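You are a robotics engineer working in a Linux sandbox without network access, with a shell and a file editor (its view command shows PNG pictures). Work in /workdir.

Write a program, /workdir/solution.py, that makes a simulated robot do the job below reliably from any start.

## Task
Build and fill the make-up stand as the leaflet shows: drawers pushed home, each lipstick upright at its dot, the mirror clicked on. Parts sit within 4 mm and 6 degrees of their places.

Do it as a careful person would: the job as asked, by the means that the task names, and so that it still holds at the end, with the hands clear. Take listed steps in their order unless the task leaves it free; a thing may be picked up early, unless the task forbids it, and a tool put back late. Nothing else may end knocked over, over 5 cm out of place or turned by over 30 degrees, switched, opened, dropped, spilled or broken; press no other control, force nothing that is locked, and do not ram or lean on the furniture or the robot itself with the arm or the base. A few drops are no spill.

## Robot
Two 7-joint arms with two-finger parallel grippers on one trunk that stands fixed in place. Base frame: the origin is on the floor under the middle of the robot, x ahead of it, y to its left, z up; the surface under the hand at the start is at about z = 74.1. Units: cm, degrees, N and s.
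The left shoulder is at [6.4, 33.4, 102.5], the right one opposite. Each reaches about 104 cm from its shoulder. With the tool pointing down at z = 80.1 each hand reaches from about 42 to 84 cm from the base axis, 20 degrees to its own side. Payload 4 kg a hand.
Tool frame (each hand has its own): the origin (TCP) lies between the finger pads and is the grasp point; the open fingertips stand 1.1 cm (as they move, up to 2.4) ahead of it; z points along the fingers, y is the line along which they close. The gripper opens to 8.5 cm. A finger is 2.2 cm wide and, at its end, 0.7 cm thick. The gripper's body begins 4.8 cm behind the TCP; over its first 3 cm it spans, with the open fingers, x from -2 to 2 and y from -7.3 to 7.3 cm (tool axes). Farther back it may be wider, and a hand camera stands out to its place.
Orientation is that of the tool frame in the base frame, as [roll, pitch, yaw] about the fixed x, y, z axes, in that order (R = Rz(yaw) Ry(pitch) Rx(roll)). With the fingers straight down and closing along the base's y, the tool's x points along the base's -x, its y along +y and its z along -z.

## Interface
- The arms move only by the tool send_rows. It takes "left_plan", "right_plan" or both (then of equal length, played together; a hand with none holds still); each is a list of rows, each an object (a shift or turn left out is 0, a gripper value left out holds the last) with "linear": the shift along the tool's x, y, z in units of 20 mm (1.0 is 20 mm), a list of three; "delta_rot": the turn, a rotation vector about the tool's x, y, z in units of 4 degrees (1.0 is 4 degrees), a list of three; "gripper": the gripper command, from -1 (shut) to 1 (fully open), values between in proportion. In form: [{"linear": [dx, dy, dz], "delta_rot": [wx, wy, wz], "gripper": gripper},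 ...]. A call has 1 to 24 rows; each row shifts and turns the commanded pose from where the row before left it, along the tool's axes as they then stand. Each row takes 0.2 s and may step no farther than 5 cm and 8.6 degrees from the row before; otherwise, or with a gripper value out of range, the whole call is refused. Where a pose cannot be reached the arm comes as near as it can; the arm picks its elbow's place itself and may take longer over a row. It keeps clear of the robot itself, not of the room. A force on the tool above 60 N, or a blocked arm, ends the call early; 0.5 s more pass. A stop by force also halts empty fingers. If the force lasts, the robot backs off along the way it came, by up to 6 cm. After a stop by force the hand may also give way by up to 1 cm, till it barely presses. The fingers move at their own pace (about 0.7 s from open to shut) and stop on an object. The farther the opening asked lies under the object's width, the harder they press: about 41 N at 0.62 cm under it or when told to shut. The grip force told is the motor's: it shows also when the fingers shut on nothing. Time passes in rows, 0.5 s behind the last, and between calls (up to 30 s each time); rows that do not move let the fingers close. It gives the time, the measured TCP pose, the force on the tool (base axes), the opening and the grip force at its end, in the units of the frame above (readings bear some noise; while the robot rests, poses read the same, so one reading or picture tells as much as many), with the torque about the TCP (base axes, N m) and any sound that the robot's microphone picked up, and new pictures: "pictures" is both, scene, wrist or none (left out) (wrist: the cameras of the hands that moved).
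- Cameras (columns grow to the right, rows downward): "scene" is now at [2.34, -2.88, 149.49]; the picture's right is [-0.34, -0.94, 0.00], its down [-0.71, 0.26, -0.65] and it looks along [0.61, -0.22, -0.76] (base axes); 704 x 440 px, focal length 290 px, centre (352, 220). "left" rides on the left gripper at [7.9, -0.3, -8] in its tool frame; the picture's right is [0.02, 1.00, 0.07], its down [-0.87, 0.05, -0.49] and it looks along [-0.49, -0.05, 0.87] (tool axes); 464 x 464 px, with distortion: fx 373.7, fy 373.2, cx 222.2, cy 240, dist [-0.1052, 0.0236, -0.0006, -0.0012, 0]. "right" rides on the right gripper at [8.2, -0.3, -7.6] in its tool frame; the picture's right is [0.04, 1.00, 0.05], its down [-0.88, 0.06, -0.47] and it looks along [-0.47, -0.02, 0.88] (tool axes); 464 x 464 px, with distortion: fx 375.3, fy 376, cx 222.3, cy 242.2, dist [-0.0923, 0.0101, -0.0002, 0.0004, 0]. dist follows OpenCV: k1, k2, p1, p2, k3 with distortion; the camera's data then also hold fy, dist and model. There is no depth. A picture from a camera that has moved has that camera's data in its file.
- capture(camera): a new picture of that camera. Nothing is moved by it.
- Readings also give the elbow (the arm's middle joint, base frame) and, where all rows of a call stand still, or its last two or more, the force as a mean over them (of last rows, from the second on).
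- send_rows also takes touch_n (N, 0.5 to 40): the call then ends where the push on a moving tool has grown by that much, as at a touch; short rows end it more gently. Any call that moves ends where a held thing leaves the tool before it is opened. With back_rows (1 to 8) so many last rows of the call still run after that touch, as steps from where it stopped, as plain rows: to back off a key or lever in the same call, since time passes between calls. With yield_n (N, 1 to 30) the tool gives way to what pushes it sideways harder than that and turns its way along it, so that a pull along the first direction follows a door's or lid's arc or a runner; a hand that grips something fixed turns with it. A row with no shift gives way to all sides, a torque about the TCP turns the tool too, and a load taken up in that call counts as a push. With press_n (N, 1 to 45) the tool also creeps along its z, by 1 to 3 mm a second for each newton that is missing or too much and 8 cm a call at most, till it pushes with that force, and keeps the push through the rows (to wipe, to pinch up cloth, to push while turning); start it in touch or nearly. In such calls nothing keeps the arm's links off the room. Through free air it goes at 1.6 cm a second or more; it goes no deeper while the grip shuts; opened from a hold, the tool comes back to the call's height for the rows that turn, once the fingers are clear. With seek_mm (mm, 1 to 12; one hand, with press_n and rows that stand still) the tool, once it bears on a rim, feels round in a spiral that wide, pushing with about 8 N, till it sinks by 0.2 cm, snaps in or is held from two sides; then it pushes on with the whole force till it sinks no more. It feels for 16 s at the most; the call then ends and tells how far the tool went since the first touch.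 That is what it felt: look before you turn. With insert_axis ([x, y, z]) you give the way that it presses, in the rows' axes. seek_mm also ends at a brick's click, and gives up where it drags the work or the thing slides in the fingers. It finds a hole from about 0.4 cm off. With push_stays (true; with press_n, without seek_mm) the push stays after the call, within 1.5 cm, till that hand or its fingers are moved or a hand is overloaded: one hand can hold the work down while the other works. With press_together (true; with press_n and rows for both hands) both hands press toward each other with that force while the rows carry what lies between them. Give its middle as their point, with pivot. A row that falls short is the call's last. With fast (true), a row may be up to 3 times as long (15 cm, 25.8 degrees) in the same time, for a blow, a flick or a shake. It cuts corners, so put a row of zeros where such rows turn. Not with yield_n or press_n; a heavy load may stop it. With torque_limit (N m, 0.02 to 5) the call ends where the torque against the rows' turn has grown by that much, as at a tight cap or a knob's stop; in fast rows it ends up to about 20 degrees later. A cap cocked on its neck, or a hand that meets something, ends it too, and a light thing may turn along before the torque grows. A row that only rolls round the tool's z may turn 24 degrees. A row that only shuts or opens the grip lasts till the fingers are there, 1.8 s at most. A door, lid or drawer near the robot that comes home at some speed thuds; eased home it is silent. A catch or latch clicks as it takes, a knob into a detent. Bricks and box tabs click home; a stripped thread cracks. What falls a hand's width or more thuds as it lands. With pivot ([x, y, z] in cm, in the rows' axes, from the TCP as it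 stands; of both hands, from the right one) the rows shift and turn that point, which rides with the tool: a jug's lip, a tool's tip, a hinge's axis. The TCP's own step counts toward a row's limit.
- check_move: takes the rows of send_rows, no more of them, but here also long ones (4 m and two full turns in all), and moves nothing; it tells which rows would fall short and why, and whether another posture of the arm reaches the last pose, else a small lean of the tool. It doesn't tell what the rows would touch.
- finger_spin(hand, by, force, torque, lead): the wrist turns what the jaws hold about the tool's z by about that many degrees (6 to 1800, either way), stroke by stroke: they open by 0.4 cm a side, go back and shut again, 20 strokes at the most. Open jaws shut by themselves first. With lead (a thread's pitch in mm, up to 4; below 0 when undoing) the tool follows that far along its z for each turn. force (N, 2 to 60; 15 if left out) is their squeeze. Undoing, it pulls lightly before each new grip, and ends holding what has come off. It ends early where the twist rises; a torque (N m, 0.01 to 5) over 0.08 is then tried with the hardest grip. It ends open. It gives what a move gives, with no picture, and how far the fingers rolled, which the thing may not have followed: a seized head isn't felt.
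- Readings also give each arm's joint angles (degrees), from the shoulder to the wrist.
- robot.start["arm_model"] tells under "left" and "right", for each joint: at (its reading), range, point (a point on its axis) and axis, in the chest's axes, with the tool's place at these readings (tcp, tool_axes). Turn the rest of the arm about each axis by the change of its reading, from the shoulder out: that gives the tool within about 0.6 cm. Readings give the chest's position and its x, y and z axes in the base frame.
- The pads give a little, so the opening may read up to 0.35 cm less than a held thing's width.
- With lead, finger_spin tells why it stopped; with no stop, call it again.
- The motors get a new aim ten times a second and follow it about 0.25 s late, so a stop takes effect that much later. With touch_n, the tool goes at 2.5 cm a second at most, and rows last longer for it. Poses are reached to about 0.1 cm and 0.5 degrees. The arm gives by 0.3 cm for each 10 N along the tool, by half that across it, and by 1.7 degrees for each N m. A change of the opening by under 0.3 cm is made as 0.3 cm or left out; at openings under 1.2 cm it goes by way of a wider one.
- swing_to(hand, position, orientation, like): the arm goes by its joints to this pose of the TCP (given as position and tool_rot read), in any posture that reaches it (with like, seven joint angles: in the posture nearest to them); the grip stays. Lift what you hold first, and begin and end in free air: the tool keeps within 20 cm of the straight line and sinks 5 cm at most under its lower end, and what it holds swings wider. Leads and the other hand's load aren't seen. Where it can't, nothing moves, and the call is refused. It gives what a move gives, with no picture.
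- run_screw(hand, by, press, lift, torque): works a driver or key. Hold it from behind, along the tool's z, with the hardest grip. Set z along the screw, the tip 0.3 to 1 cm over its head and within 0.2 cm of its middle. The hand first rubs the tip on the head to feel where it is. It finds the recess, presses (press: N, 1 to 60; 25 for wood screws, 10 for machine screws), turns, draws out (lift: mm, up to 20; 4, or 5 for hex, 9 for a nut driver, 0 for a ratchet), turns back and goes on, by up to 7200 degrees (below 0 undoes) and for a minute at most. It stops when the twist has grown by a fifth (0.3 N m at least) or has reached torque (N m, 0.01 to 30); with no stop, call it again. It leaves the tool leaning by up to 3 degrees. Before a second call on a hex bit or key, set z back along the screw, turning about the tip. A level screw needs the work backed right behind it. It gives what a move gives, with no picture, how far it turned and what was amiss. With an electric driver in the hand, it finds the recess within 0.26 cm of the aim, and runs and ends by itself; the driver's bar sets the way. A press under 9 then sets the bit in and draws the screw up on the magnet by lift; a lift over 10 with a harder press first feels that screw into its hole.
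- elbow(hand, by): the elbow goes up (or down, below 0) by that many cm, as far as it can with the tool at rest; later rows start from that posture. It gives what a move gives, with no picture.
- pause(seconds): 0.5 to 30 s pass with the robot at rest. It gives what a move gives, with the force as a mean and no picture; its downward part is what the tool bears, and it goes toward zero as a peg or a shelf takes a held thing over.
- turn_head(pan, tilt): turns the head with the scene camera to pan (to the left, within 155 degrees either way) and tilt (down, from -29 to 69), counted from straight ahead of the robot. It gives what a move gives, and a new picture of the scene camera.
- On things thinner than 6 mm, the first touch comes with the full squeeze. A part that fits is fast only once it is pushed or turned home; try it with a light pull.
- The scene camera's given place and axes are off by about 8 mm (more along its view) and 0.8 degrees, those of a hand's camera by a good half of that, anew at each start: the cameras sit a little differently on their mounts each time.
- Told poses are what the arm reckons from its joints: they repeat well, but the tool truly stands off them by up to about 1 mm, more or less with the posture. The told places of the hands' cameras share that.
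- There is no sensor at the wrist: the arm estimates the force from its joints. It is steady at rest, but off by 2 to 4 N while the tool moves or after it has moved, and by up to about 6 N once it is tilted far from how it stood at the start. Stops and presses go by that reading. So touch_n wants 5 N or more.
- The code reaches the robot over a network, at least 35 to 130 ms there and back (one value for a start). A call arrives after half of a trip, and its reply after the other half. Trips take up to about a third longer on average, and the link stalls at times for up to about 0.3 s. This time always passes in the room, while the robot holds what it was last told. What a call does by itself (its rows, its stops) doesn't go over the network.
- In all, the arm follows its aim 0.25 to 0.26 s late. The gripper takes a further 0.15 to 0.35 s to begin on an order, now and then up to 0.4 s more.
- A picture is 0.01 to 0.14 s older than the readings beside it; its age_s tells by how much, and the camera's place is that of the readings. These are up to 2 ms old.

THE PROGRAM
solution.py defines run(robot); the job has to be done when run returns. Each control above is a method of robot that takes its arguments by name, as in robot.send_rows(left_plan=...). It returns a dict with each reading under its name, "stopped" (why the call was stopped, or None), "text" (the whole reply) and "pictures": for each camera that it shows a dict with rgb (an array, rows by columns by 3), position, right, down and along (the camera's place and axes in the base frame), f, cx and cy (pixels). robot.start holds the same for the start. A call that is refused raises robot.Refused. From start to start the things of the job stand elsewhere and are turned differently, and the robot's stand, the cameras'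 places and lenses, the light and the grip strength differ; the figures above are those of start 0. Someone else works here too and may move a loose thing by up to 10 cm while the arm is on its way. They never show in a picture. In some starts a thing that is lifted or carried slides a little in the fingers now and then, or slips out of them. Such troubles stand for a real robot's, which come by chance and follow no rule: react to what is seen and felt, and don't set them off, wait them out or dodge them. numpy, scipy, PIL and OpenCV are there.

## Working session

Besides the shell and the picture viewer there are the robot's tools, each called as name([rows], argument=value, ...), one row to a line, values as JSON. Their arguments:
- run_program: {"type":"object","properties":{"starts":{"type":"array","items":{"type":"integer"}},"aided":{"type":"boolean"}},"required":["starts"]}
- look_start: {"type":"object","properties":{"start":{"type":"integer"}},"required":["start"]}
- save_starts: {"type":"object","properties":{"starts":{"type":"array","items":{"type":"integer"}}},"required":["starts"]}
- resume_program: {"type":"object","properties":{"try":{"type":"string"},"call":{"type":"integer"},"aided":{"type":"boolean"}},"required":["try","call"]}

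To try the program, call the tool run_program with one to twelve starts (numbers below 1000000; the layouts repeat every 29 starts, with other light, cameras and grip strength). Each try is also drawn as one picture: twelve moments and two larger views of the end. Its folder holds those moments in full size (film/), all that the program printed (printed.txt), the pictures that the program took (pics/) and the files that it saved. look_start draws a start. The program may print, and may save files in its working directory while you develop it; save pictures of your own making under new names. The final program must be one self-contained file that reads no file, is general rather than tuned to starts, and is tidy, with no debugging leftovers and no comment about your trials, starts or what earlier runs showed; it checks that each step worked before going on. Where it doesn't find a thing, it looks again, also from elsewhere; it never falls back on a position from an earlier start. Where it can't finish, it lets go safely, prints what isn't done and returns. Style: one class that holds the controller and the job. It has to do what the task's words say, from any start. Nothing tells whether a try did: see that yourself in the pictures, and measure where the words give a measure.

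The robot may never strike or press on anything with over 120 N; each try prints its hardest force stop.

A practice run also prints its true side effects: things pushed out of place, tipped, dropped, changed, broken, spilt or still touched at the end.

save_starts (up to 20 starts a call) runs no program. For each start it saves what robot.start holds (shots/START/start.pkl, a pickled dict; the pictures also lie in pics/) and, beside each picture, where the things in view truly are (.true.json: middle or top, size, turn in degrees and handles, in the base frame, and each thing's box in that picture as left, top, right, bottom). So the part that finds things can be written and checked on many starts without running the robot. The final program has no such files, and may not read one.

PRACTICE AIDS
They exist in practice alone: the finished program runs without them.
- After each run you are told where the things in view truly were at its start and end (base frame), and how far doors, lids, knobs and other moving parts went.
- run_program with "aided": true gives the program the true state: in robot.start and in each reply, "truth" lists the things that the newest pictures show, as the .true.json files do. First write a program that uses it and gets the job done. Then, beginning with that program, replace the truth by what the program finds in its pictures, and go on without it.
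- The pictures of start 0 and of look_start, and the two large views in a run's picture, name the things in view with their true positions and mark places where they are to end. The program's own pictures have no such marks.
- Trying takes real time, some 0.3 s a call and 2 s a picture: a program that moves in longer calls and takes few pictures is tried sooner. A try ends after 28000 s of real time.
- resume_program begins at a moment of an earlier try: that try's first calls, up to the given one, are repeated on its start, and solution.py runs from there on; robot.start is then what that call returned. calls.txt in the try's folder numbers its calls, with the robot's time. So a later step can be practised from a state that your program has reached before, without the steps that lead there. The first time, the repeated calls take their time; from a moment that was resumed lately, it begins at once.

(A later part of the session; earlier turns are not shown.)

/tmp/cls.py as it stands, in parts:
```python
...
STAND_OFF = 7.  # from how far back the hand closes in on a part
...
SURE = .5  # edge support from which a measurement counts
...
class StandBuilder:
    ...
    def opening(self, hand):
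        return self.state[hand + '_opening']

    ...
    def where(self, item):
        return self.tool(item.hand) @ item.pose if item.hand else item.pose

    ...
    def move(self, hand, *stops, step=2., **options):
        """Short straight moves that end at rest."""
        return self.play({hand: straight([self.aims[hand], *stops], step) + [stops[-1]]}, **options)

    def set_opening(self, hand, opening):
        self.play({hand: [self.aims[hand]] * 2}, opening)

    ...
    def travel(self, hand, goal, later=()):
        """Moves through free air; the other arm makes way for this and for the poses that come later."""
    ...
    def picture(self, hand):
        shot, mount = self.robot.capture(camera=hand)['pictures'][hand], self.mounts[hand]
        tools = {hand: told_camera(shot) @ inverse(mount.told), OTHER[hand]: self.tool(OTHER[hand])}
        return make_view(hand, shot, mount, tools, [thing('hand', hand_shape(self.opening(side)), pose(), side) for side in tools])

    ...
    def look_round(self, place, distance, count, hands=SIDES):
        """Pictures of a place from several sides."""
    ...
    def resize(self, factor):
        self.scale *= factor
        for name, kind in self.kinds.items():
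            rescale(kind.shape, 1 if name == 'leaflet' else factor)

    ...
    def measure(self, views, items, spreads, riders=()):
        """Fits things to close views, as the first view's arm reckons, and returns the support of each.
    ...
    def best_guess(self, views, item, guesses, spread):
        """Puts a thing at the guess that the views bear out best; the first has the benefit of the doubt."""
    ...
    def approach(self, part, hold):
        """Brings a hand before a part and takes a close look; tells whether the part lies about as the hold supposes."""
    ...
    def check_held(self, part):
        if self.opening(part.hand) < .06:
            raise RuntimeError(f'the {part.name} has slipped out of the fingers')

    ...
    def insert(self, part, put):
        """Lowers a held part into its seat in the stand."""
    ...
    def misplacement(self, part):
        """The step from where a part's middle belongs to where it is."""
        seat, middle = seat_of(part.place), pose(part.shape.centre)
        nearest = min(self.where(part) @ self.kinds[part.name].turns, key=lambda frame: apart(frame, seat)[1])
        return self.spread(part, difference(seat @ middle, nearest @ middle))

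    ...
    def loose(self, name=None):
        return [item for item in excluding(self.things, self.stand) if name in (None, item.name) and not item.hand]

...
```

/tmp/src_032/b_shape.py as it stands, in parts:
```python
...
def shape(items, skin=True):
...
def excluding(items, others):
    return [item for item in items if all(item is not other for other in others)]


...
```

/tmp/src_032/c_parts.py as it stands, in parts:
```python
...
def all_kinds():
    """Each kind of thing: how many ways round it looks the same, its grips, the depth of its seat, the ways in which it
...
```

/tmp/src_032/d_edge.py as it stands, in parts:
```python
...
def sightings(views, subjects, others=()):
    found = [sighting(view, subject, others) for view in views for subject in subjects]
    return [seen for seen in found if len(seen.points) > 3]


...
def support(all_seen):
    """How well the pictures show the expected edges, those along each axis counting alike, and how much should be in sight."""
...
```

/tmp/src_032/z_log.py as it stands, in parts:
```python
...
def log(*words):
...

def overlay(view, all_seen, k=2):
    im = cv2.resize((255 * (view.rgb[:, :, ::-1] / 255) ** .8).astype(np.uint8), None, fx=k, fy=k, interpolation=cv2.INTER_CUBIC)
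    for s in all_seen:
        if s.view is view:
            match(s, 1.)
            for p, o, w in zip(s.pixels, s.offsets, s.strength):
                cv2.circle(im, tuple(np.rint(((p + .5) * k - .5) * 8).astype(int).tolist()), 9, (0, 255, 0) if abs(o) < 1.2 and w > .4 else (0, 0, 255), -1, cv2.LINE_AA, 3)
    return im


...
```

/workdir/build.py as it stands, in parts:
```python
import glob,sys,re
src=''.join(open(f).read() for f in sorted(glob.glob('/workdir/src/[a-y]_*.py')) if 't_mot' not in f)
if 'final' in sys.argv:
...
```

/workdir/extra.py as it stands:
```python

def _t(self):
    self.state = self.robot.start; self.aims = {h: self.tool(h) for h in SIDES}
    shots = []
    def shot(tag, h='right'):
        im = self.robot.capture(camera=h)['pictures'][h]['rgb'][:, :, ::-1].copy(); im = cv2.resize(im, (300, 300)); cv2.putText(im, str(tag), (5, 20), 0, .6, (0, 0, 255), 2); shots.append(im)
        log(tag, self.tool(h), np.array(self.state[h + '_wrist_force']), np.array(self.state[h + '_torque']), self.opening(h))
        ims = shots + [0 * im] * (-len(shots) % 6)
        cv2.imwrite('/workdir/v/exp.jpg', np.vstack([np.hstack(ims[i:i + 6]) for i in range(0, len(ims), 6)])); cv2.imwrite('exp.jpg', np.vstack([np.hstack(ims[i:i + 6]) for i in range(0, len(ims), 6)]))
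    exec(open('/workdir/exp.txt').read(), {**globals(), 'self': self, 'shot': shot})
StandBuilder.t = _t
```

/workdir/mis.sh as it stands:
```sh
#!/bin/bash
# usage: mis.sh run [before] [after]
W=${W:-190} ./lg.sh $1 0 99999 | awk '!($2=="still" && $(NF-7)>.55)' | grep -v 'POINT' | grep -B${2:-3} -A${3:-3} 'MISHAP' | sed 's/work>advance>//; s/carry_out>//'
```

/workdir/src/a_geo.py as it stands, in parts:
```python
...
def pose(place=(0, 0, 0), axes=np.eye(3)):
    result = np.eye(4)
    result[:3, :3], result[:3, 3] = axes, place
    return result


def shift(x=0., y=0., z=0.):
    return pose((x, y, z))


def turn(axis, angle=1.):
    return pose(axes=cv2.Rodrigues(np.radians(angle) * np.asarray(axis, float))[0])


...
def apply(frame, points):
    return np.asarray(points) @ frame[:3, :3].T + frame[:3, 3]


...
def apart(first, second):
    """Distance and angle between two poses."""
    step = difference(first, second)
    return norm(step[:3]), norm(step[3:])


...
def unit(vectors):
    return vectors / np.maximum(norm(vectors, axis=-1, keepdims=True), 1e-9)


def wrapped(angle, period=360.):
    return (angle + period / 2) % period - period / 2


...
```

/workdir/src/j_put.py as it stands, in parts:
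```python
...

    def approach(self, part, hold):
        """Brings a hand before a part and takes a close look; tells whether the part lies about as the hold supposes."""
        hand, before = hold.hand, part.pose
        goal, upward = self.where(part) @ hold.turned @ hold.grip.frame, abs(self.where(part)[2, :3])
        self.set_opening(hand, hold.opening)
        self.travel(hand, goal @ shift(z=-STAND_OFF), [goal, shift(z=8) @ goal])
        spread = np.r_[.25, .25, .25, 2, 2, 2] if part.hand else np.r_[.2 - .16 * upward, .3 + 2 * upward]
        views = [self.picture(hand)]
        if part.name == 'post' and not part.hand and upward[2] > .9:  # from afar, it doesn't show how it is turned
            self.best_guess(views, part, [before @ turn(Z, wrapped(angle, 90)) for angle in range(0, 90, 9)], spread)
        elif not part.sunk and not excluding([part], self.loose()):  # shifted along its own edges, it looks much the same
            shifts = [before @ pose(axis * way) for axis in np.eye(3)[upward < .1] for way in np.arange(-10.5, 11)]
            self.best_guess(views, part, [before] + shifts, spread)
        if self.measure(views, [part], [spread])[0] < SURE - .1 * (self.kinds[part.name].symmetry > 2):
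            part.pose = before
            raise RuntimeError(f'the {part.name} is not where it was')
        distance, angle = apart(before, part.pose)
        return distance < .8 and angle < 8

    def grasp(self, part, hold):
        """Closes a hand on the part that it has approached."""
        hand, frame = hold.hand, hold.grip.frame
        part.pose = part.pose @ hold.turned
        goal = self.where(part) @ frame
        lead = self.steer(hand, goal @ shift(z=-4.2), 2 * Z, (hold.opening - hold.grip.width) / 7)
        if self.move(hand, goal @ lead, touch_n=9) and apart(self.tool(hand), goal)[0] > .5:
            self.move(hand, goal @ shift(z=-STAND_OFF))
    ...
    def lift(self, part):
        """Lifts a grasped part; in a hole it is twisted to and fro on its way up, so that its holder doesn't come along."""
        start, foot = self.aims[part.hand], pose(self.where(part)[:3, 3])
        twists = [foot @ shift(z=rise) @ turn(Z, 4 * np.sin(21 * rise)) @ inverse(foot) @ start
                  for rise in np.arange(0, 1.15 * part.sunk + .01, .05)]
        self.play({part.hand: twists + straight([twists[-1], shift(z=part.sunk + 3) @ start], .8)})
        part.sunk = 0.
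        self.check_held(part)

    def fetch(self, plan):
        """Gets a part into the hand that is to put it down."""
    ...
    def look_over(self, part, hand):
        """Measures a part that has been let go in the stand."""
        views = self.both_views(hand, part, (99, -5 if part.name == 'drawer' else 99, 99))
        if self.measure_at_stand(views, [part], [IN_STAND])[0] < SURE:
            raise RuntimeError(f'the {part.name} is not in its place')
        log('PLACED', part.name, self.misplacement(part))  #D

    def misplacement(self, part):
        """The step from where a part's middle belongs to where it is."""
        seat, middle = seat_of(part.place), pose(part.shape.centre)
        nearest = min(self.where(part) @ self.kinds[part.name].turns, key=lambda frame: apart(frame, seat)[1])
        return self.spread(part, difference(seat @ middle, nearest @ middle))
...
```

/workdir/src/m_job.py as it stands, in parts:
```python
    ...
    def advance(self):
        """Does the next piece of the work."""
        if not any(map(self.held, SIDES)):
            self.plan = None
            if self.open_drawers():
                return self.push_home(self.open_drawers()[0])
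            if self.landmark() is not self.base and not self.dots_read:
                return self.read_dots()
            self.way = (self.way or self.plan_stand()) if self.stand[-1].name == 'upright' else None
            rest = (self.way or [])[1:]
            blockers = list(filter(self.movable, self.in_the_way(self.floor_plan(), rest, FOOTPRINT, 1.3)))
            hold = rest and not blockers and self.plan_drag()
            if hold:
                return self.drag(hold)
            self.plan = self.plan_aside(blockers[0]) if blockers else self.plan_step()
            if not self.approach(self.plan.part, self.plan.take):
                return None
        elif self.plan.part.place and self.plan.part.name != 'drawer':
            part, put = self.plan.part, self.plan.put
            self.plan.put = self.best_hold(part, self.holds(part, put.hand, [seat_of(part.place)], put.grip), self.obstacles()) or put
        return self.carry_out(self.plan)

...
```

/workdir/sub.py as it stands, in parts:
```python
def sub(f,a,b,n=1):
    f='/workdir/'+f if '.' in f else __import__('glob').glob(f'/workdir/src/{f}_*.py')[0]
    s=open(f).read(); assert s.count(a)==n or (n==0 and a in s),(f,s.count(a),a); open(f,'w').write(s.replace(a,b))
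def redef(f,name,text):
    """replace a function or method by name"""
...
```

```bash
cd /workdir && cat sub.py && cat > /tmp/e1.py <<'E'
import sys; sys.path.insert(0,'/workdir')
from sub import *
redef('j','approach','''    def approach(self, part, hold):
        """Brings a hand before a part and takes a close look; tells whether the part lies about as the hold supposes."""
        def poise():
            self.set_opening(hand, hold.opening)
            self.travel(hand, goal @ shift(z=-STAND_OFF), [goal, shift(z=8) @ goal])
            return [self.picture(hand)]

        hand, before = hold.hand, part.pose
        goal, upward = self.where(part) @ hold.turned @ hold.grip.frame, abs(self.where(part)[2, :3])
        spread = np.r_[.25, .25, .25, 2, 2, 2] if part.hand else np.r_[.2 - .16 * upward, .3 + 2 * upward]
        views = poise()
        if part.name == 'post' and not part.hand and upward[2] > .9:  # from afar, it doesn't show how it is turned
            self.best_guess(views, part, [before @ turn(Z, wrapped(angle, 90)) for angle in range(0, 90, 9)], spread)
        elif not part.sunk and not excluding([part], self.loose()):  # shifted along its own edges, it looks much the same
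            guesses = [before] + [before @ pose(axis * way) for axis in np.eye(3)[upward < .1] for way in np.arange(-10.5, 11)]
            self.best_guess(views, part, guesses, spread)
            if apart(before, part.pose)[0] > .8:
                from_aside = self.look_round(apply(before, part.shape.centre), 25 + part.shape.radius, 3)
                views = poise() + from_aside
                self.best_guess(views, part, guesses, spread)
        if self.measure(views, [part], [spread])[0] < SURE - .1 * (self.kinds[part.name].symmetry > 2):
            part.pose = before
            raise RuntimeError(f'the {part.name} is not where it was')
        distance, angle = apart(before, part.pose)
        return distance < .8 and angle < 8
''')
sub('j','''        log('PLACED', part.name, self.misplacement(part))  #D
''','''        log('PLACED', part.name, self.misplacement(part))  #D
        for other in self.stand:
            share, amount = support(sightings(views, [other], self.things))
            if share < .3 and amount > 90:
                raise RuntimeError(f'the {other.name} has left its place')
''')
E
python /tmp/e1.py && python build.py && W=200 ./mis.sh 037_start17 6 40 | grep -v "still\|travel" | head -30;  W=200 ./mis.sh 037_start20 3 40 | grep -v "still\|travel" | head -12
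```

```text
def sub(f,a,b,n=1):
    f='/workdir/'+f if '.' in f else __import__('glob').glob(f'/workdir/src/{f}_*.py')[0]
    s=open(f).read(); assert s.count(a)==n or (n==0 and a in s),(f,s.count(a),a); open(f,'w').write(s.replace(a,b))
def redef(f,name,text):
    """replace a function or method by name"""
    import re,glob
    f=glob.glob(f'/workdir/src/{f}_*.py')[0]; L=open(f).read().split('\n')
    i=[k for k,l in enumerate(L) if re.match(r'( {4})?def '+name+r'\(',l)]; assert len(i)==1,(name,i); i=i[0]
    ind=len(L[i])-len(L[i].lstrip()); j=i+1
    while j<len(L) and (not L[j].strip() or len(L[j])-len(L[j].lstrip())>ind): j+=1
    while not L[j-1].strip(): j-=1
    new=text.strip('\n').split('\n') if text.strip() else []
    if not new:
        while j<len(L) and not L[j].strip(): j+=1
    open(f,'w').write('\n'.join(L[:i]+new+L[j:]))
2272 lines
244 measure drawer 0.72 [0.08 -0.18 -0.05 1.05 -0.6 0.28] deck 0.78 [0.08 -0.1 -0.06 0.05 -0.06 0.11] [0.01 -0.06 -0.03 0.02 0.01 -0.01]
244 PLACED drawer [-0.07 -2.78 0.05 0.33 -0.36 0.28]
253 measure drawer 0.77 [0.03 0.03 0.04 0 -0.93 -0.2] deck 0.76 [0.01 0.02 -0.03 0 -0.04 0.02] [0.01 -0.06 -0.04 0.04 0.02 -0.01]
253 PLACED drawer [-0.03 0.02 0.07 0 -0.89 -0.22]
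253 CHOSEN drawer left [0 -7.9 3.1] 15 7.14 3.80 left [0 -7.9 3.1] 15 8.55 3.80 meet None cost 15.68
257 measure drawer 0.73 [0 0.01 0 0.08 0.07 0.01]
297 measure deck 0.77 [0.01 0.02 -0.04 -0.02 -0.05 -0.05] [0.01 -0.03 -0.04 0.02 -0.01 -0.01] [0.03 -0.01 -0.02 -0.06 0.06 0] [0.01 0 -0.04 0.01 0.01 -0.01]
304 likeliest drawer 0.71 6 [81.37 15.48 74.74]
304 REFOUND drawer [81.37 15.48 74.74 0.2 0.1 -84.3]
304 CHOSEN drawer left [-2.4 -5.8 4] -10 9.97 2.80 left [-2.4 -5.8 4] -10 13.81 2.80 meet None cost 23.78
310 measure drawer 0.79 [0.01 0 -0.01 0.01 -0.04 0.01]
320 measure drawer 0.82 [-0.03 -0.03 -0.02 -0.18 -0.13 0.01] deck 0.86 [0.09 0 0 0.04 -0.05 -0.04] [0.07 0.1 -0.01 -0.17 0.05 0.02]
328 measure drawer 0.80 [0 0.01 0.03 0.09 -0.11 0.03] deck 0.79 [0.02 0 -0.01 -0.01 -0.01 0] [0.03 0.09 -0.03 -0.19 0.07 -0.01]
329 slid [-0.06 -4.56 0.08 -0.85 -0.25 -0.13]
341 measure drawer 0.78 [-0.03 -0.01 0 0.92 -0.26 -0.1] deck 0.70 [-0.16 0.07 -0.04 0.08 0.03 0.08] [-0.05 0.04 -0.04 -0.04 0 0.01]
341 PLACED drawer [-0.04 -4.66 0.03 0.19 -0.03 -0.38]
352 measure drawer 0.93 [0 0.05 0.02 -0.22 0.18 -0.13] deck 0.69 [0.03 -0.05 -0.02 0.02 0.03 -0.05] [-0.02 -0.01 -0.02 -0.09 -0.01 -0.02]
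352 PLACED drawer [-0.03 0.09 0.05 -0.24 0.15 -0.08]
352 CHOSEN rose lipstick right [0 0 5.3] 0 0.17 4.20 right [0 0 5.3] 0 0.26 4.20 meet None cost 0.43
356 measure rose lipstick 0.82 [-0.01 0.01 0.01 0.11 0.11 0]
368 measure rose lipstick 0.75 [-0.04 0.03 -0.06 -0.1 -1.1 0] deck 0.73 [-0.01 -0.06 0.01 -0.08 0.05 0.01] [0 0.02 -0.05 0.03 -0.05 -0.05]
370 short rose lipstick 0.02
374 measure rose lipstick 0.80 [-0.02 0.02 0.01 0.21 0.4 0] deck 0.74 [0 -0.01 0 -0.05 0 0.05] [0 0.02 -0.06 0.02 -0.05 -0.1]
374 PLACED rose lipstick [-0.04 -0.02 0.03 0.49 -0.12 0]
374 CHOSEN onyx lipstick right [0 0 5.3] 0 0.10 4.20 right [0 0 5.3] 0 0.09 4.20 meet None cost 0.19
378 measure onyx lipstick 0.78 [0 0.01 0 0.17 -0.03 0]
388 measure onyx lipstick 0.78 [-0.01 0.03 0.03 0.43 0.07 0] deck 0.74 [0.02 -0.02 0.02 -0.01 -0.02 -0.05] [-0.01 0.01 -0.05 -0.01 -0.05 -0.09]
391 short onyx lipstick 0.06
395 measure onyx lipstick 0.76 [-0.03 0.04 0.16 0.75 0.62 0] deck 0.73 [-0.03 -0.02 0.01 -0.02 0 -0.09] [-0.02 0.02 -0.07 -0.02 -0.05 -0.09]
395 PLACED onyx lipstick [0.03 0.01 0.03 0.08 -1.2 0]
430 PLACED ruby lipstick [0 -0.02 0.03 0.39 0.06 0]
430 CHOSEN plum lipstick right [0 0 5.3] 0 3.78 4.20 right [0 0 5.3] 0 0.22 4.20 meet None cost 4.00
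434 measure plum lipstick 0.39 [-0.24 0.15 0.01 -0.09 -0.05 0]
434 MISHAP the plum lipstick is not where it was approach
471 measure deck 0.75 [0 0.01 0.05 -0.1 -0.06 0.07] [-0.03 0.02 0.04 0.01 0 0.02] [0.02 0.01 0.01 -0.11 0 -0.03] [0 0.01 -0.05 -0.02 0 -0.08]
477 measure plum lipstick 0.17 [-0.05 -0.23 0.06 -0.02 1.43 0] [0.01 0.02 0 -0.02 0 -0.01]
486 likeliest plum lipstick 0.64 1 [56.89 -34.67 74.6]
486 REFOUND plum lipstick [56.89 -34.67 74.6 -0.1 -0.1 0]
486 CHOSEN plum lipstick right [0 0 5.3] -10 0.62 4.20 right [0 0 5.3] -10 1.53 4.20 meet None cost 2.15
490 measure plum lipstick 0.53 [0 0 0.01 -0.06 -0.02 0]
503 measure plum lipstick 0.80 [-0.02 0.05 -0.06 0.17 0.45 0] deck 0.75 [0.07 0 -0.09 -0.04 -0.04 0.03] [0.02 -0.1 -0.01 0.11 -0.01 -0.09]
506 short plum lipstick 0.04
```

```bash
cd /workdir && grep "likeliest\|calibrated" runs/037_start20/log.txt | cut -c1-150; grep "still plum" runs/037_start20/log.txt; python - <<'E'
import cv2,numpy as np
r='runs/037_start20/'
a=[cv2.imread(r+f) for f in ('fit_0434_plum.jpg','fit_0490_plum.jpg')]
b=cv2.imread(r+'fit_0477_plum.jpg')
im=np.vstack([np.hstack(a),b])
cv2.imwrite('v/a.jpg',cv2.resize(im,None,fx=.6,fy=.6,interpolation=cv2.INTER_AREA))
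E
```

```text
22 23s likeliest base 0.64 6 [57.16 1.87 73.41]
22 33s likeliest deck 0.48 19 [82.52 -13.33 74.39]
22 35s likeliest drawer 0.55 6 [62.79 22.42 74.11]
22 39s likeliest drawer 0.54 6 [47.29 18.55 74.02]
22 42s calibrated 24.70 74.56 [0.15 -0.35 0.66 0 0.31 -0.29] [0.1 0.26 -0.09 -0.17 -0.65 0.03] 0.82 0.89
22 46s likeliest base 0.83 6 [56.93 2.05 74.58]
22 50s likeliest deck 0.70 6 [82.24 -13.19 74.58]
22 53s likeliest drawer 0.85 6 [62.35 22.34 74.55]
22 56s likeliest drawer 0.73 6 [47.09 18.47 74.58]
22 60s likeliest leaflet 0.62 6 [76.9 31.83 74.82]
41 94s calibrated 24.68 74.58 [0.14 -0.34 0.65 0.05 0.4 -0.22] [0.06 0.26 -0.09 -0.18 -0.47 -0.04] 0.83 0.89
41 94s likeliest upright 0.67 1 [53.85 44.89 74.88]
41 95s likeliest back panel 0.58 1 [52.05 48.17 74.95]
41 96s likeliest upright 0.83 1 [57.53 38.34 74.89]
41 97s likeliest upright 0.68 1 [55.69 41.63 74.87]
41 99s likeliest ruby lipstick 0.59 1 [59.83 -13.82 74.62]
41 100s likeliest rose lipstick 0.62 1 [58.62 -19.71 74.61]
41 101s likeliest coral lipstick 0.68 1 [68.4 -51.12 74.61]
41 102s likeliest plum lipstick 0.60 1 [56.92 -34.66 74.57]
41 103s likeliest cocoa lipstick 0.55 1 [56.03 -12.36 74.61]
41 104s likeliest onyx lipstick 0.63 1 [74.67 -30.94 74.61]
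41 107s likeliest powder brush 0.52 19 [46.39 -17.33 75.01]
41 109s likeliest powder brush 0.48 19 [48.38 -25.56 74.99]
41 110s likeliest shadow brush 0.65 1 [49.42 -29.59 75.07]
41 111s likeliest shadow brush 0.57 1 [50.86 -35.52 75.02]
41 112s likeliest post 0.62 1 [47.36 -21.48 74.91]
41 113s likeliest mirror 0.54 1 [41.36 39.06 75.34]
486 820s likeliest plum lipstick 0.64 1 [56.89 -34.67 74.6]
471 803s still plum lipstick 0.15 110.48 [0.04 -0.11 0 -0.09 0.37 0]
676 1169s still plum lipstick 0.78 159.85 [-0.01 0.09 -0.05 0.68 -0.16 0]
```

View /workdir/v/a.jpg

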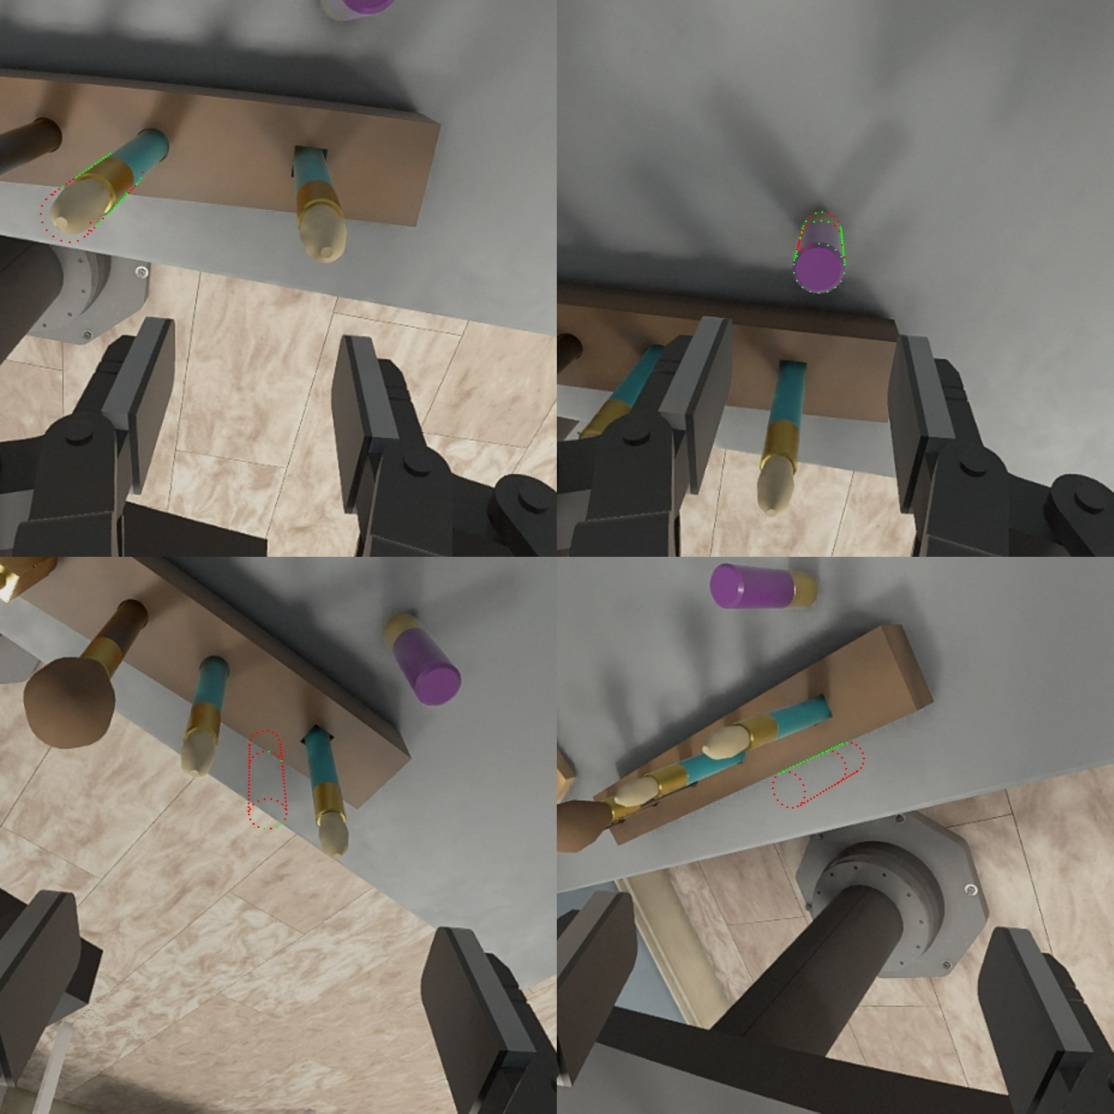

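```bash
cd /workdir && python - <<'E'
from sub import *
sub('j','''        elif not part.sunk and not excluding([part], self.loose()):  # shifted along its own edges, it looks much the same
''','''        elif part.shape.radius > 6 and not part.sunk and not excluding([part], self.loose()):  # shifted lengthwise, it looks alike
''')
E
python build.py; python -c "
from solution import *
print({k:round(v.shape.radius,1) for k,v in all_kinds().items()})"
for r in runs/0[23]*; do n=$(grep -n "MISHAP.*\(left the tool\|slipped\)" $r/log.txt 2>/dev/null| cut -d: -f1); for k in $n; do echo "== $r"; head -$k $r/log.txt | grep CHOSEN | tail -1 | cut -c1-40; sed -n "$((k-2)),${k}p" $r/log.txt | cut -c1-170; tail -n +$k $r/log.txt | grep -m1 REFOUND; done; done; cat src/c_parts.py | sed -n 60,171p
```

```text
2272 lines
{'base': np.float64(15.2), 'upright': np.float64(7.0), 'back panel': np.float64(12.4), 'deck': np.float64(15.1), 'drawer': np.float64(9.2), 'powder brush': np.float64(6.9), 'shadow brush': np.float64(6.0), 'post': np.float64(4.2), 'mirror': np.float64(6.3), 'leaflet': np.float64(25.6), 'ruby lipstick': np.float64(3.8), 'rose lipstick': np.float64(3.8), 'coral lipstick': np.float64(3.8), 'plum lipstick': np.float64(3.8), 'cocoa lipstick': np.float64(3.8), 'onyx lipstick': np.float64(3.8)}
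== runs/029_start1
156 372s CHOSEN upright left [0 2 6.2] -
163 379s    . l 2 [63.26 24.72 82.18] err [0.12 -0.03 0.23] 0.14 F [-1.3 -0.3 0.8] open 0.81  
164 381s    . l 7 [63.16 24.68 85.58] err [0.02 -0.07 -0.57] 0.27 F [-0.7 -0.7 0.6] open 0.00  stopped in row 5 (left hand): the held thing left the tool
164 381s MISHAP the upright has slipped out of the fingers work>advance>carry_out>fetch>check_held
203 427s REFOUND upright [64.88 24.86 74.49 0 0 95.2]
== runs/029_start1
369 719s CHOSEN cocoa lipstick right [0 
376 728s    . r 2 [66.16 -37.94 80.74] err [-0.14 -0.06 -0.12] 0.30 F [-1.5 1.3 0.6] open 1.89  
377 729s    . r 5 [66.1 -37.9 83.76] err [-0.2 -0.02 -0.1] 0.30 F [-0.3 0.6 -0.4] open 0.00  stopped in row 5 (right hand): the held thing left the tool
377 729s MISHAP the cocoa lipstick has slipped out of the fingers work>advance>carry_out>fetch>check_held
423 786s REFOUND cocoa lipstick [66.2 -37.97 74.2 0 -0.2 0]
== runs/030_start2
152 464s CHOSEN deck right [2.8 -0.3 2.7
161 482s    . r 5 [81.99 -8.36 80.74] err [0 -0.12 -0.13] 0.34 F [-2 -1.7 -4.4] open 4.12  
163 484s    . r 17 [81.92 -8.17 90.18] err [20.14 -23.65 2.8] 85.97 F [-1.3 -1.8 1.1] open 0.00  stopped in row 4 (right hand): the held thing left the tool
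163 484s MISHAP stopped in row 4 (right hand): the held thing left the tool; the commanded pose is now the measured one work>advance>carry_out>insert>travel>follow
201 538s REFOUND deck [85.16 -8.51 74.13 0.3 0.3 -178.1]
== runs/030_start26
114 378s CHOSEN upright left [0 0 5.2] 0
123 392s    . r 18 [43.98 -43.99 108.01] err [-0.02 0.01 0.01] 0.22 F [2 1.5 1.7] open 8.53  
125 395s    . l 18 [59.9 27.16 90.43] err [-1.32 18.61 7.62] 15.32 F [-0.2 0.1 -0.5] open 0.00  stopped in row 10 (left hand): the held thing left the tool heard: thud
125 395s MISHAP stopped in row 10 (left hand): the held thing left the tool; the commanded pose is now the measured one work>advance>carry_out>insert>travel>follow
164 446s REFOUND upright [59.16 31.37 75.35 179.2 77.3 -91.2]
== runs/037_start17
253 523s CHOSEN drawer left [0 -7.9 3.1]
261 533s    . l 5 [73.76 16.68 81.82] err [-0.04 0.2 -0.08] 0.29 F [1 -0.7 -2.4] open 1.53  
263 536s    . l 20 [73.81 16.69 93.25] err [39.72 22.84 12.36] 21.87 F [0.2 -0.3 2] open 0.00  stopped in row 4 (left hand): the held thing left the tool
263 536s MISHAP stopped in row 4 (left hand): the held thing left the tool work>advance>carry_out>slide_in>travel>play
304 577s REFOUND drawer [81.37 15.48 74.74 0.2 0.1 -84.3]
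    return items


def mirror_items():
    disc = shift(z=5.65) @ turn(X, 90)
    items = [('solid', disc, np.array([4, 4, .42]), True, 'brass'), ('solid', disc, np.array([3.7, 3.7, .6]), True, '')]
    for radius, y in ((4, -.42), (4, .42), (3.7, -.6), (3.7, .6)):
        items += ring((0, y, 5.65), radius, (X, Z))
    return items + rod(0, 0, (0, 1.7), .86, 'brass') + ring(.05 * Z, .84)


def leaflet_items():
    """The board, with the wooden patches of its two boldest drawings."""
    patches = ((6.1, 18.4), (1.7, 3.5)), ((6.1, 18.4), (5.4, 7.7)), ((-5, -1), (2.4, 4))
    return box(20.9, (0, .2), (0, 29.7), '') + sum((box(xs, (-.06, 0), zs, 'wood', False) for xs, zs in patches), [])


def grips(width, closing, xs, ys, zs, cost=0., leans=range(-60, 61, 10), reach=1.):
    """Ways to hold a part: the fingers close along an axis, lean about it and reach so far past one of the points."""
    return [Record(width=width, closing=closing, point=np.array(point, float), lean=lean, flip=flip, reach=reach,
                   cost=cost + .6 * norm(np.abs(point) - np.abs([xs[0], ys[0], zs[0]])),
                   axes=aligning(Y, closing) @ turn(Y, lean) @ FINGERS_DOWN @ turn(Z, flip))
            for point in itertools.product(xs, ys, zs) for flip in (0, 180) for lean in leans]


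def low_grips(width, closing, xs, ys, zs, height, downs=(-90, 90)):
    """Grips for a fallen part, whose points lie at that height above the table; at the leans in downs the tool points down."""
    return [grip for down in downs for tilt in (0, -15, 15, -30, 30) for slope in [np.radians(abs(tilt))]
            for grip in grips(width, closing, xs, ys, zs, 8 + .15 * abs(tilt) / height, [down + tilt],
                              (.95 * height - .14 - 1.1 * np.sin(slope)) / np.cos(slope))]


def tipped(axis, *angles):
    return [turn(axis, angle) for angle in angles]


PUSHES = grips(0, X, [0], [-13], [3.5], leans=range(-30, 61, 15)) + grips(0, Y, [0], [-13], [3], 2, range(-45, 46, 15))


def all_kinds():
    """Each kind of thing: how many ways round it looks the same, its grips, the depth of its seat, the ways in which it
    may fall, and how high it stands at first and how deep in its holder."""
    def kind(items, symmetry, holds=(), depth=0., falls=tipped(X, 25, 50, 72, 90, 108), stance=pose(), sunk=0.):
        return Record(shape=shape(items), symmetry=symmetry, stance=stance, sunk=sunk, depth=depth, falls=falls,
                      turns=np.array([turn(Z, 360 * i / symmetry) for i in range(symmetry)]),
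                      grips=[grip for grip in holds if symmetry == 1 or grip.closing[2] or not grip.flip])

    raised, cup, leaning = shift(z=.38), CUP_TOP - DECK_TOP, (0, 18, 36, 54, 72, 90)
    upright = (grips(.8, X, [0], [0, -2, 2, -4.6, 4.6], [5.2, 6.2]) + grips(.8, X, [0], [0], [6.95], 4)
               + grips(.8, X, [0], [0], [DEEP_GRIP], 8) + grips(.8, X, [0], [0], [7.7], 30)
               + low_grips(STOREY, Z, [0], [-4.2, 4.2], [TAB + STOREY / 2], .4))
    panel = grips(.6, Y, [-2.5, 2.5, -5, 5, -8, 8], [0], [4.4, 5.5]) + low_grips(6.47, Z, [0, -4, 4, -8, 8], [0], [3.27], .3, [0])
    deck = (grips(4.2, Y, [0, -2.8, 2.8, -7, 7], [-.3], [2.3]) + grips(4.2, Y, [0, -2.8, 2.8, -7, 7], [-.3], [2.7], 4)
            + grips(2.36, X, [0], [CUP_Y], [2.7, 3.1], 1, range(-65, 66, 5)))
    drawer = (grips(.39, Y, [-2.4, 2.4], [-5.8], [4]) + grips(.39, Y, [0], [5.8], [4], 3)
              + grips(.39, X, [-5.15, 5.15], [-3.5], [4], 9) + grips(1.5, X, [0], [-7.4, -7.9], [3.1], 6, range(-30, 211, 15))
              + grips(2.05, Z, [0], [-7.4], [3.08], 9, range(-90, 91, 30)))
    brush = grips(1.2, Y, [0], [0], [7, 6, 8, 4.5]) + low_grips(1.2, Y, [0], [0], [7, 3.5], .6)
    post = grips(1.2, Y, [0], [0], [5.4]) + low_grips(1.2, Y, [0], [0], [5.4, 2], .6)
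    mirror = grips(1.2, Y, [0], [0], [6.7]) + low_grips(1.72, X, [0], [0], [.2], .86)
    lipstick = grips(1.88, Y, [0], [0], [5.3]) + low_grips(1.88, Y, [0], [0], [5.3, 1.8], .94)
    return {
        'base': kind(base_items(), 1, falls=()),
        'upright': kind(upright_items(), 2, upright, TAB, tipped(Y, *leaning), raised, 1.2),
        'back panel': kind(box(12, .3, (.03, 6.5), 'white'), 2, panel, TAB, tipped(X, *leaning), raised),
        'deck': kind(deck_items(), 1, deck, TAB, ()),
        'drawer': kind(drawer_items(), 1, drawer, falls=tipped(X, -90, -15, 15, 180) + tipped(Y, -90, -15, 15, 90)),
        'powder brush': kind(brush_items('ebony', 'sable', (9.5, 10.6, 12.8, 13.4), (.9, 1.3, .9)),
                             ROUND, brush, cup, stance=raised, sunk=2.3),
        'shadow brush': kind(brush_items('teal', 'cream', (9.5, 11.1, 11.8), (.55, .35)), ROUND, brush, cup, stance=raised, sunk=2.3),
        'post': kind(box(.6, .6, (0, POST_TOP), 'brass') + rod(0, 0, (POST_TOP, POST_TOP + PIN), .29, 'brass'),
                     4, post, cup, stance=raised, sunk=2.3),
        'mirror': kind(mirror_items(), 2, mirror, PIN, tipped(X, 20, 45, 70, 90, 105), shift(z=.9)),
        'leaflet': kind(leaflet_items(), 1, falls=(), stance=turn(X, -30)),
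        **{shade + ' lipstick': kind(lipstick_items(shade), ROUND, lipstick, HOLDER_TOP - HOLE_FLOOR) for shade in SHADES}}


def resting(body, turned):
    """The pose in which a shape, so turned, lies on the floor of its frame."""
    corners = apply(turned, body.corners)
    return shift(*-apply(turned, body.centre)[:2], -corners[..., 2].min()) @ turned


def seat_of(place):
    return place.host.part.pose @ place.seat


def fingertip(opening):
    """How far the fingertips stand ahead of the TCP."""
    return np.sqrt(5.749 ** 2 - (opening / 2 - .57) ** 2) - 3.3


@functools.lru_cache(maxsize=None)
def hand_shape(opening, skin=False):
    gap, tip = opening / 2, fingertip(opening)
    boxes = [(2, 6.3 + gap / 4, (-9.8, -4.75)), ((-5.4, -3), 1.5, (-12.3, -8.2)),
             ((6.4, 9.9), 1.7, (-11.6, -7.6)), ((3, 8), 1.7, (-14, -10.5)), ((3.8, 7.6), 4.7, (-17, -14))]
    items = rod(0, 0, (-14, -8.5), 3.9, '', False) + rod(0, 0, (-36, -14), 4.9, '', False)
    for side in (-1, 1):
        def span(inner, outer):
            return side * inner, side * min(outer, 7.4)

        boxes += [(1.1, span(gap, gap + .7), (tip - 3.75, tip)), (.8, span(gap + .1, gap + 1.25), (tip - 4.2, tip - .65)),
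                  (1.35, span(gap + .1, gap + 3), (tip - 5.8, tip - 4.2)),
                  (1.95, span(gap + .1, gap + 1.4), (tip - 5.8, tip - 4.4)),
                  (1.95, span(.7 * gap + .2, gap + 4.4), (-4.75, tip - 5.6))]
        for x, y in ((1.103, .156), (1.103, .664), (-1.088, .005)):
            items += line((x, side * (gap + y), tip - 3.4), (x, side * (gap + y), tip - .5), step=.2)
        items += line((-.7, side * gap, tip + .01), (.7, side * gap, tip + .01), step=.15)
        for x, z in ((1.06, tip - .272), (1.1, tip - 3.732)):
            items += line((x, side * (gap + .18), z), (x, side * (gap + .6), z), step=.05)
    return shape(items + sum((box(*limits, '', False) for limits in boxes), []), skin)
```

```bash
cd /workdir && python - <<'E'
from sub import *
sub('j','''        part.sunk = 0.
        self.check_held(part)
''','''        part.sunk = 0.
        log_drop(self, part)  #D
        self.check_held(part)
''')
sub('z','''def overlay(''','''def log_drop(self, part):
    wanted = eval(open('/workdir/drops.txt').read()).get(os.getcwd().split('_start')[-1], {})
    key = part.name.split()[-1] if 'lipstick' in part.name else part.name.split()[0]
    if key in wanted and key not in self.__dict__.setdefault('dropped', []) and part.place:
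        self.dropped.append(key); hand = part.hand; rise, side, tilt = wanted[key]
        way = unit((self.base.pose[:3, 3] - self.aims[hand][:3, 3]) * [1, 1, 0])
        self.move(hand, shift(z=rise) @ self.aims[hand], pose(side * way + rise * Z) @ self.aims[hand] @ turn(X, tilt))
        self.set_opening(hand, self.opening(hand) + 1.5); self.set_opening(hand, 0); log('DROPPED', part.name, self.where(part))


def overlay(''')
E
cat > drops.txt <<'E'
{'29':{'lipstick':(6,0,15),'shadow':(6,0,10)},'31':{'powder':(6,4,10),'post':(8,5,15)},'32':{'lipstick':(7,3,15),'mirror':(4,0,10)},
'53':{'back':(6,0,10)},'35':{'upright':(8,10,15)},'39':{'deck':(6,0,5),'lipstick':(3,0,20)},'44':{'drawer':(8,0,15),'mirror':(6,5,10)},'28':{'post':(4,0,8),'lipstick':(8,0,10)}}
E
python build.py
```

```text
2283 lines
```

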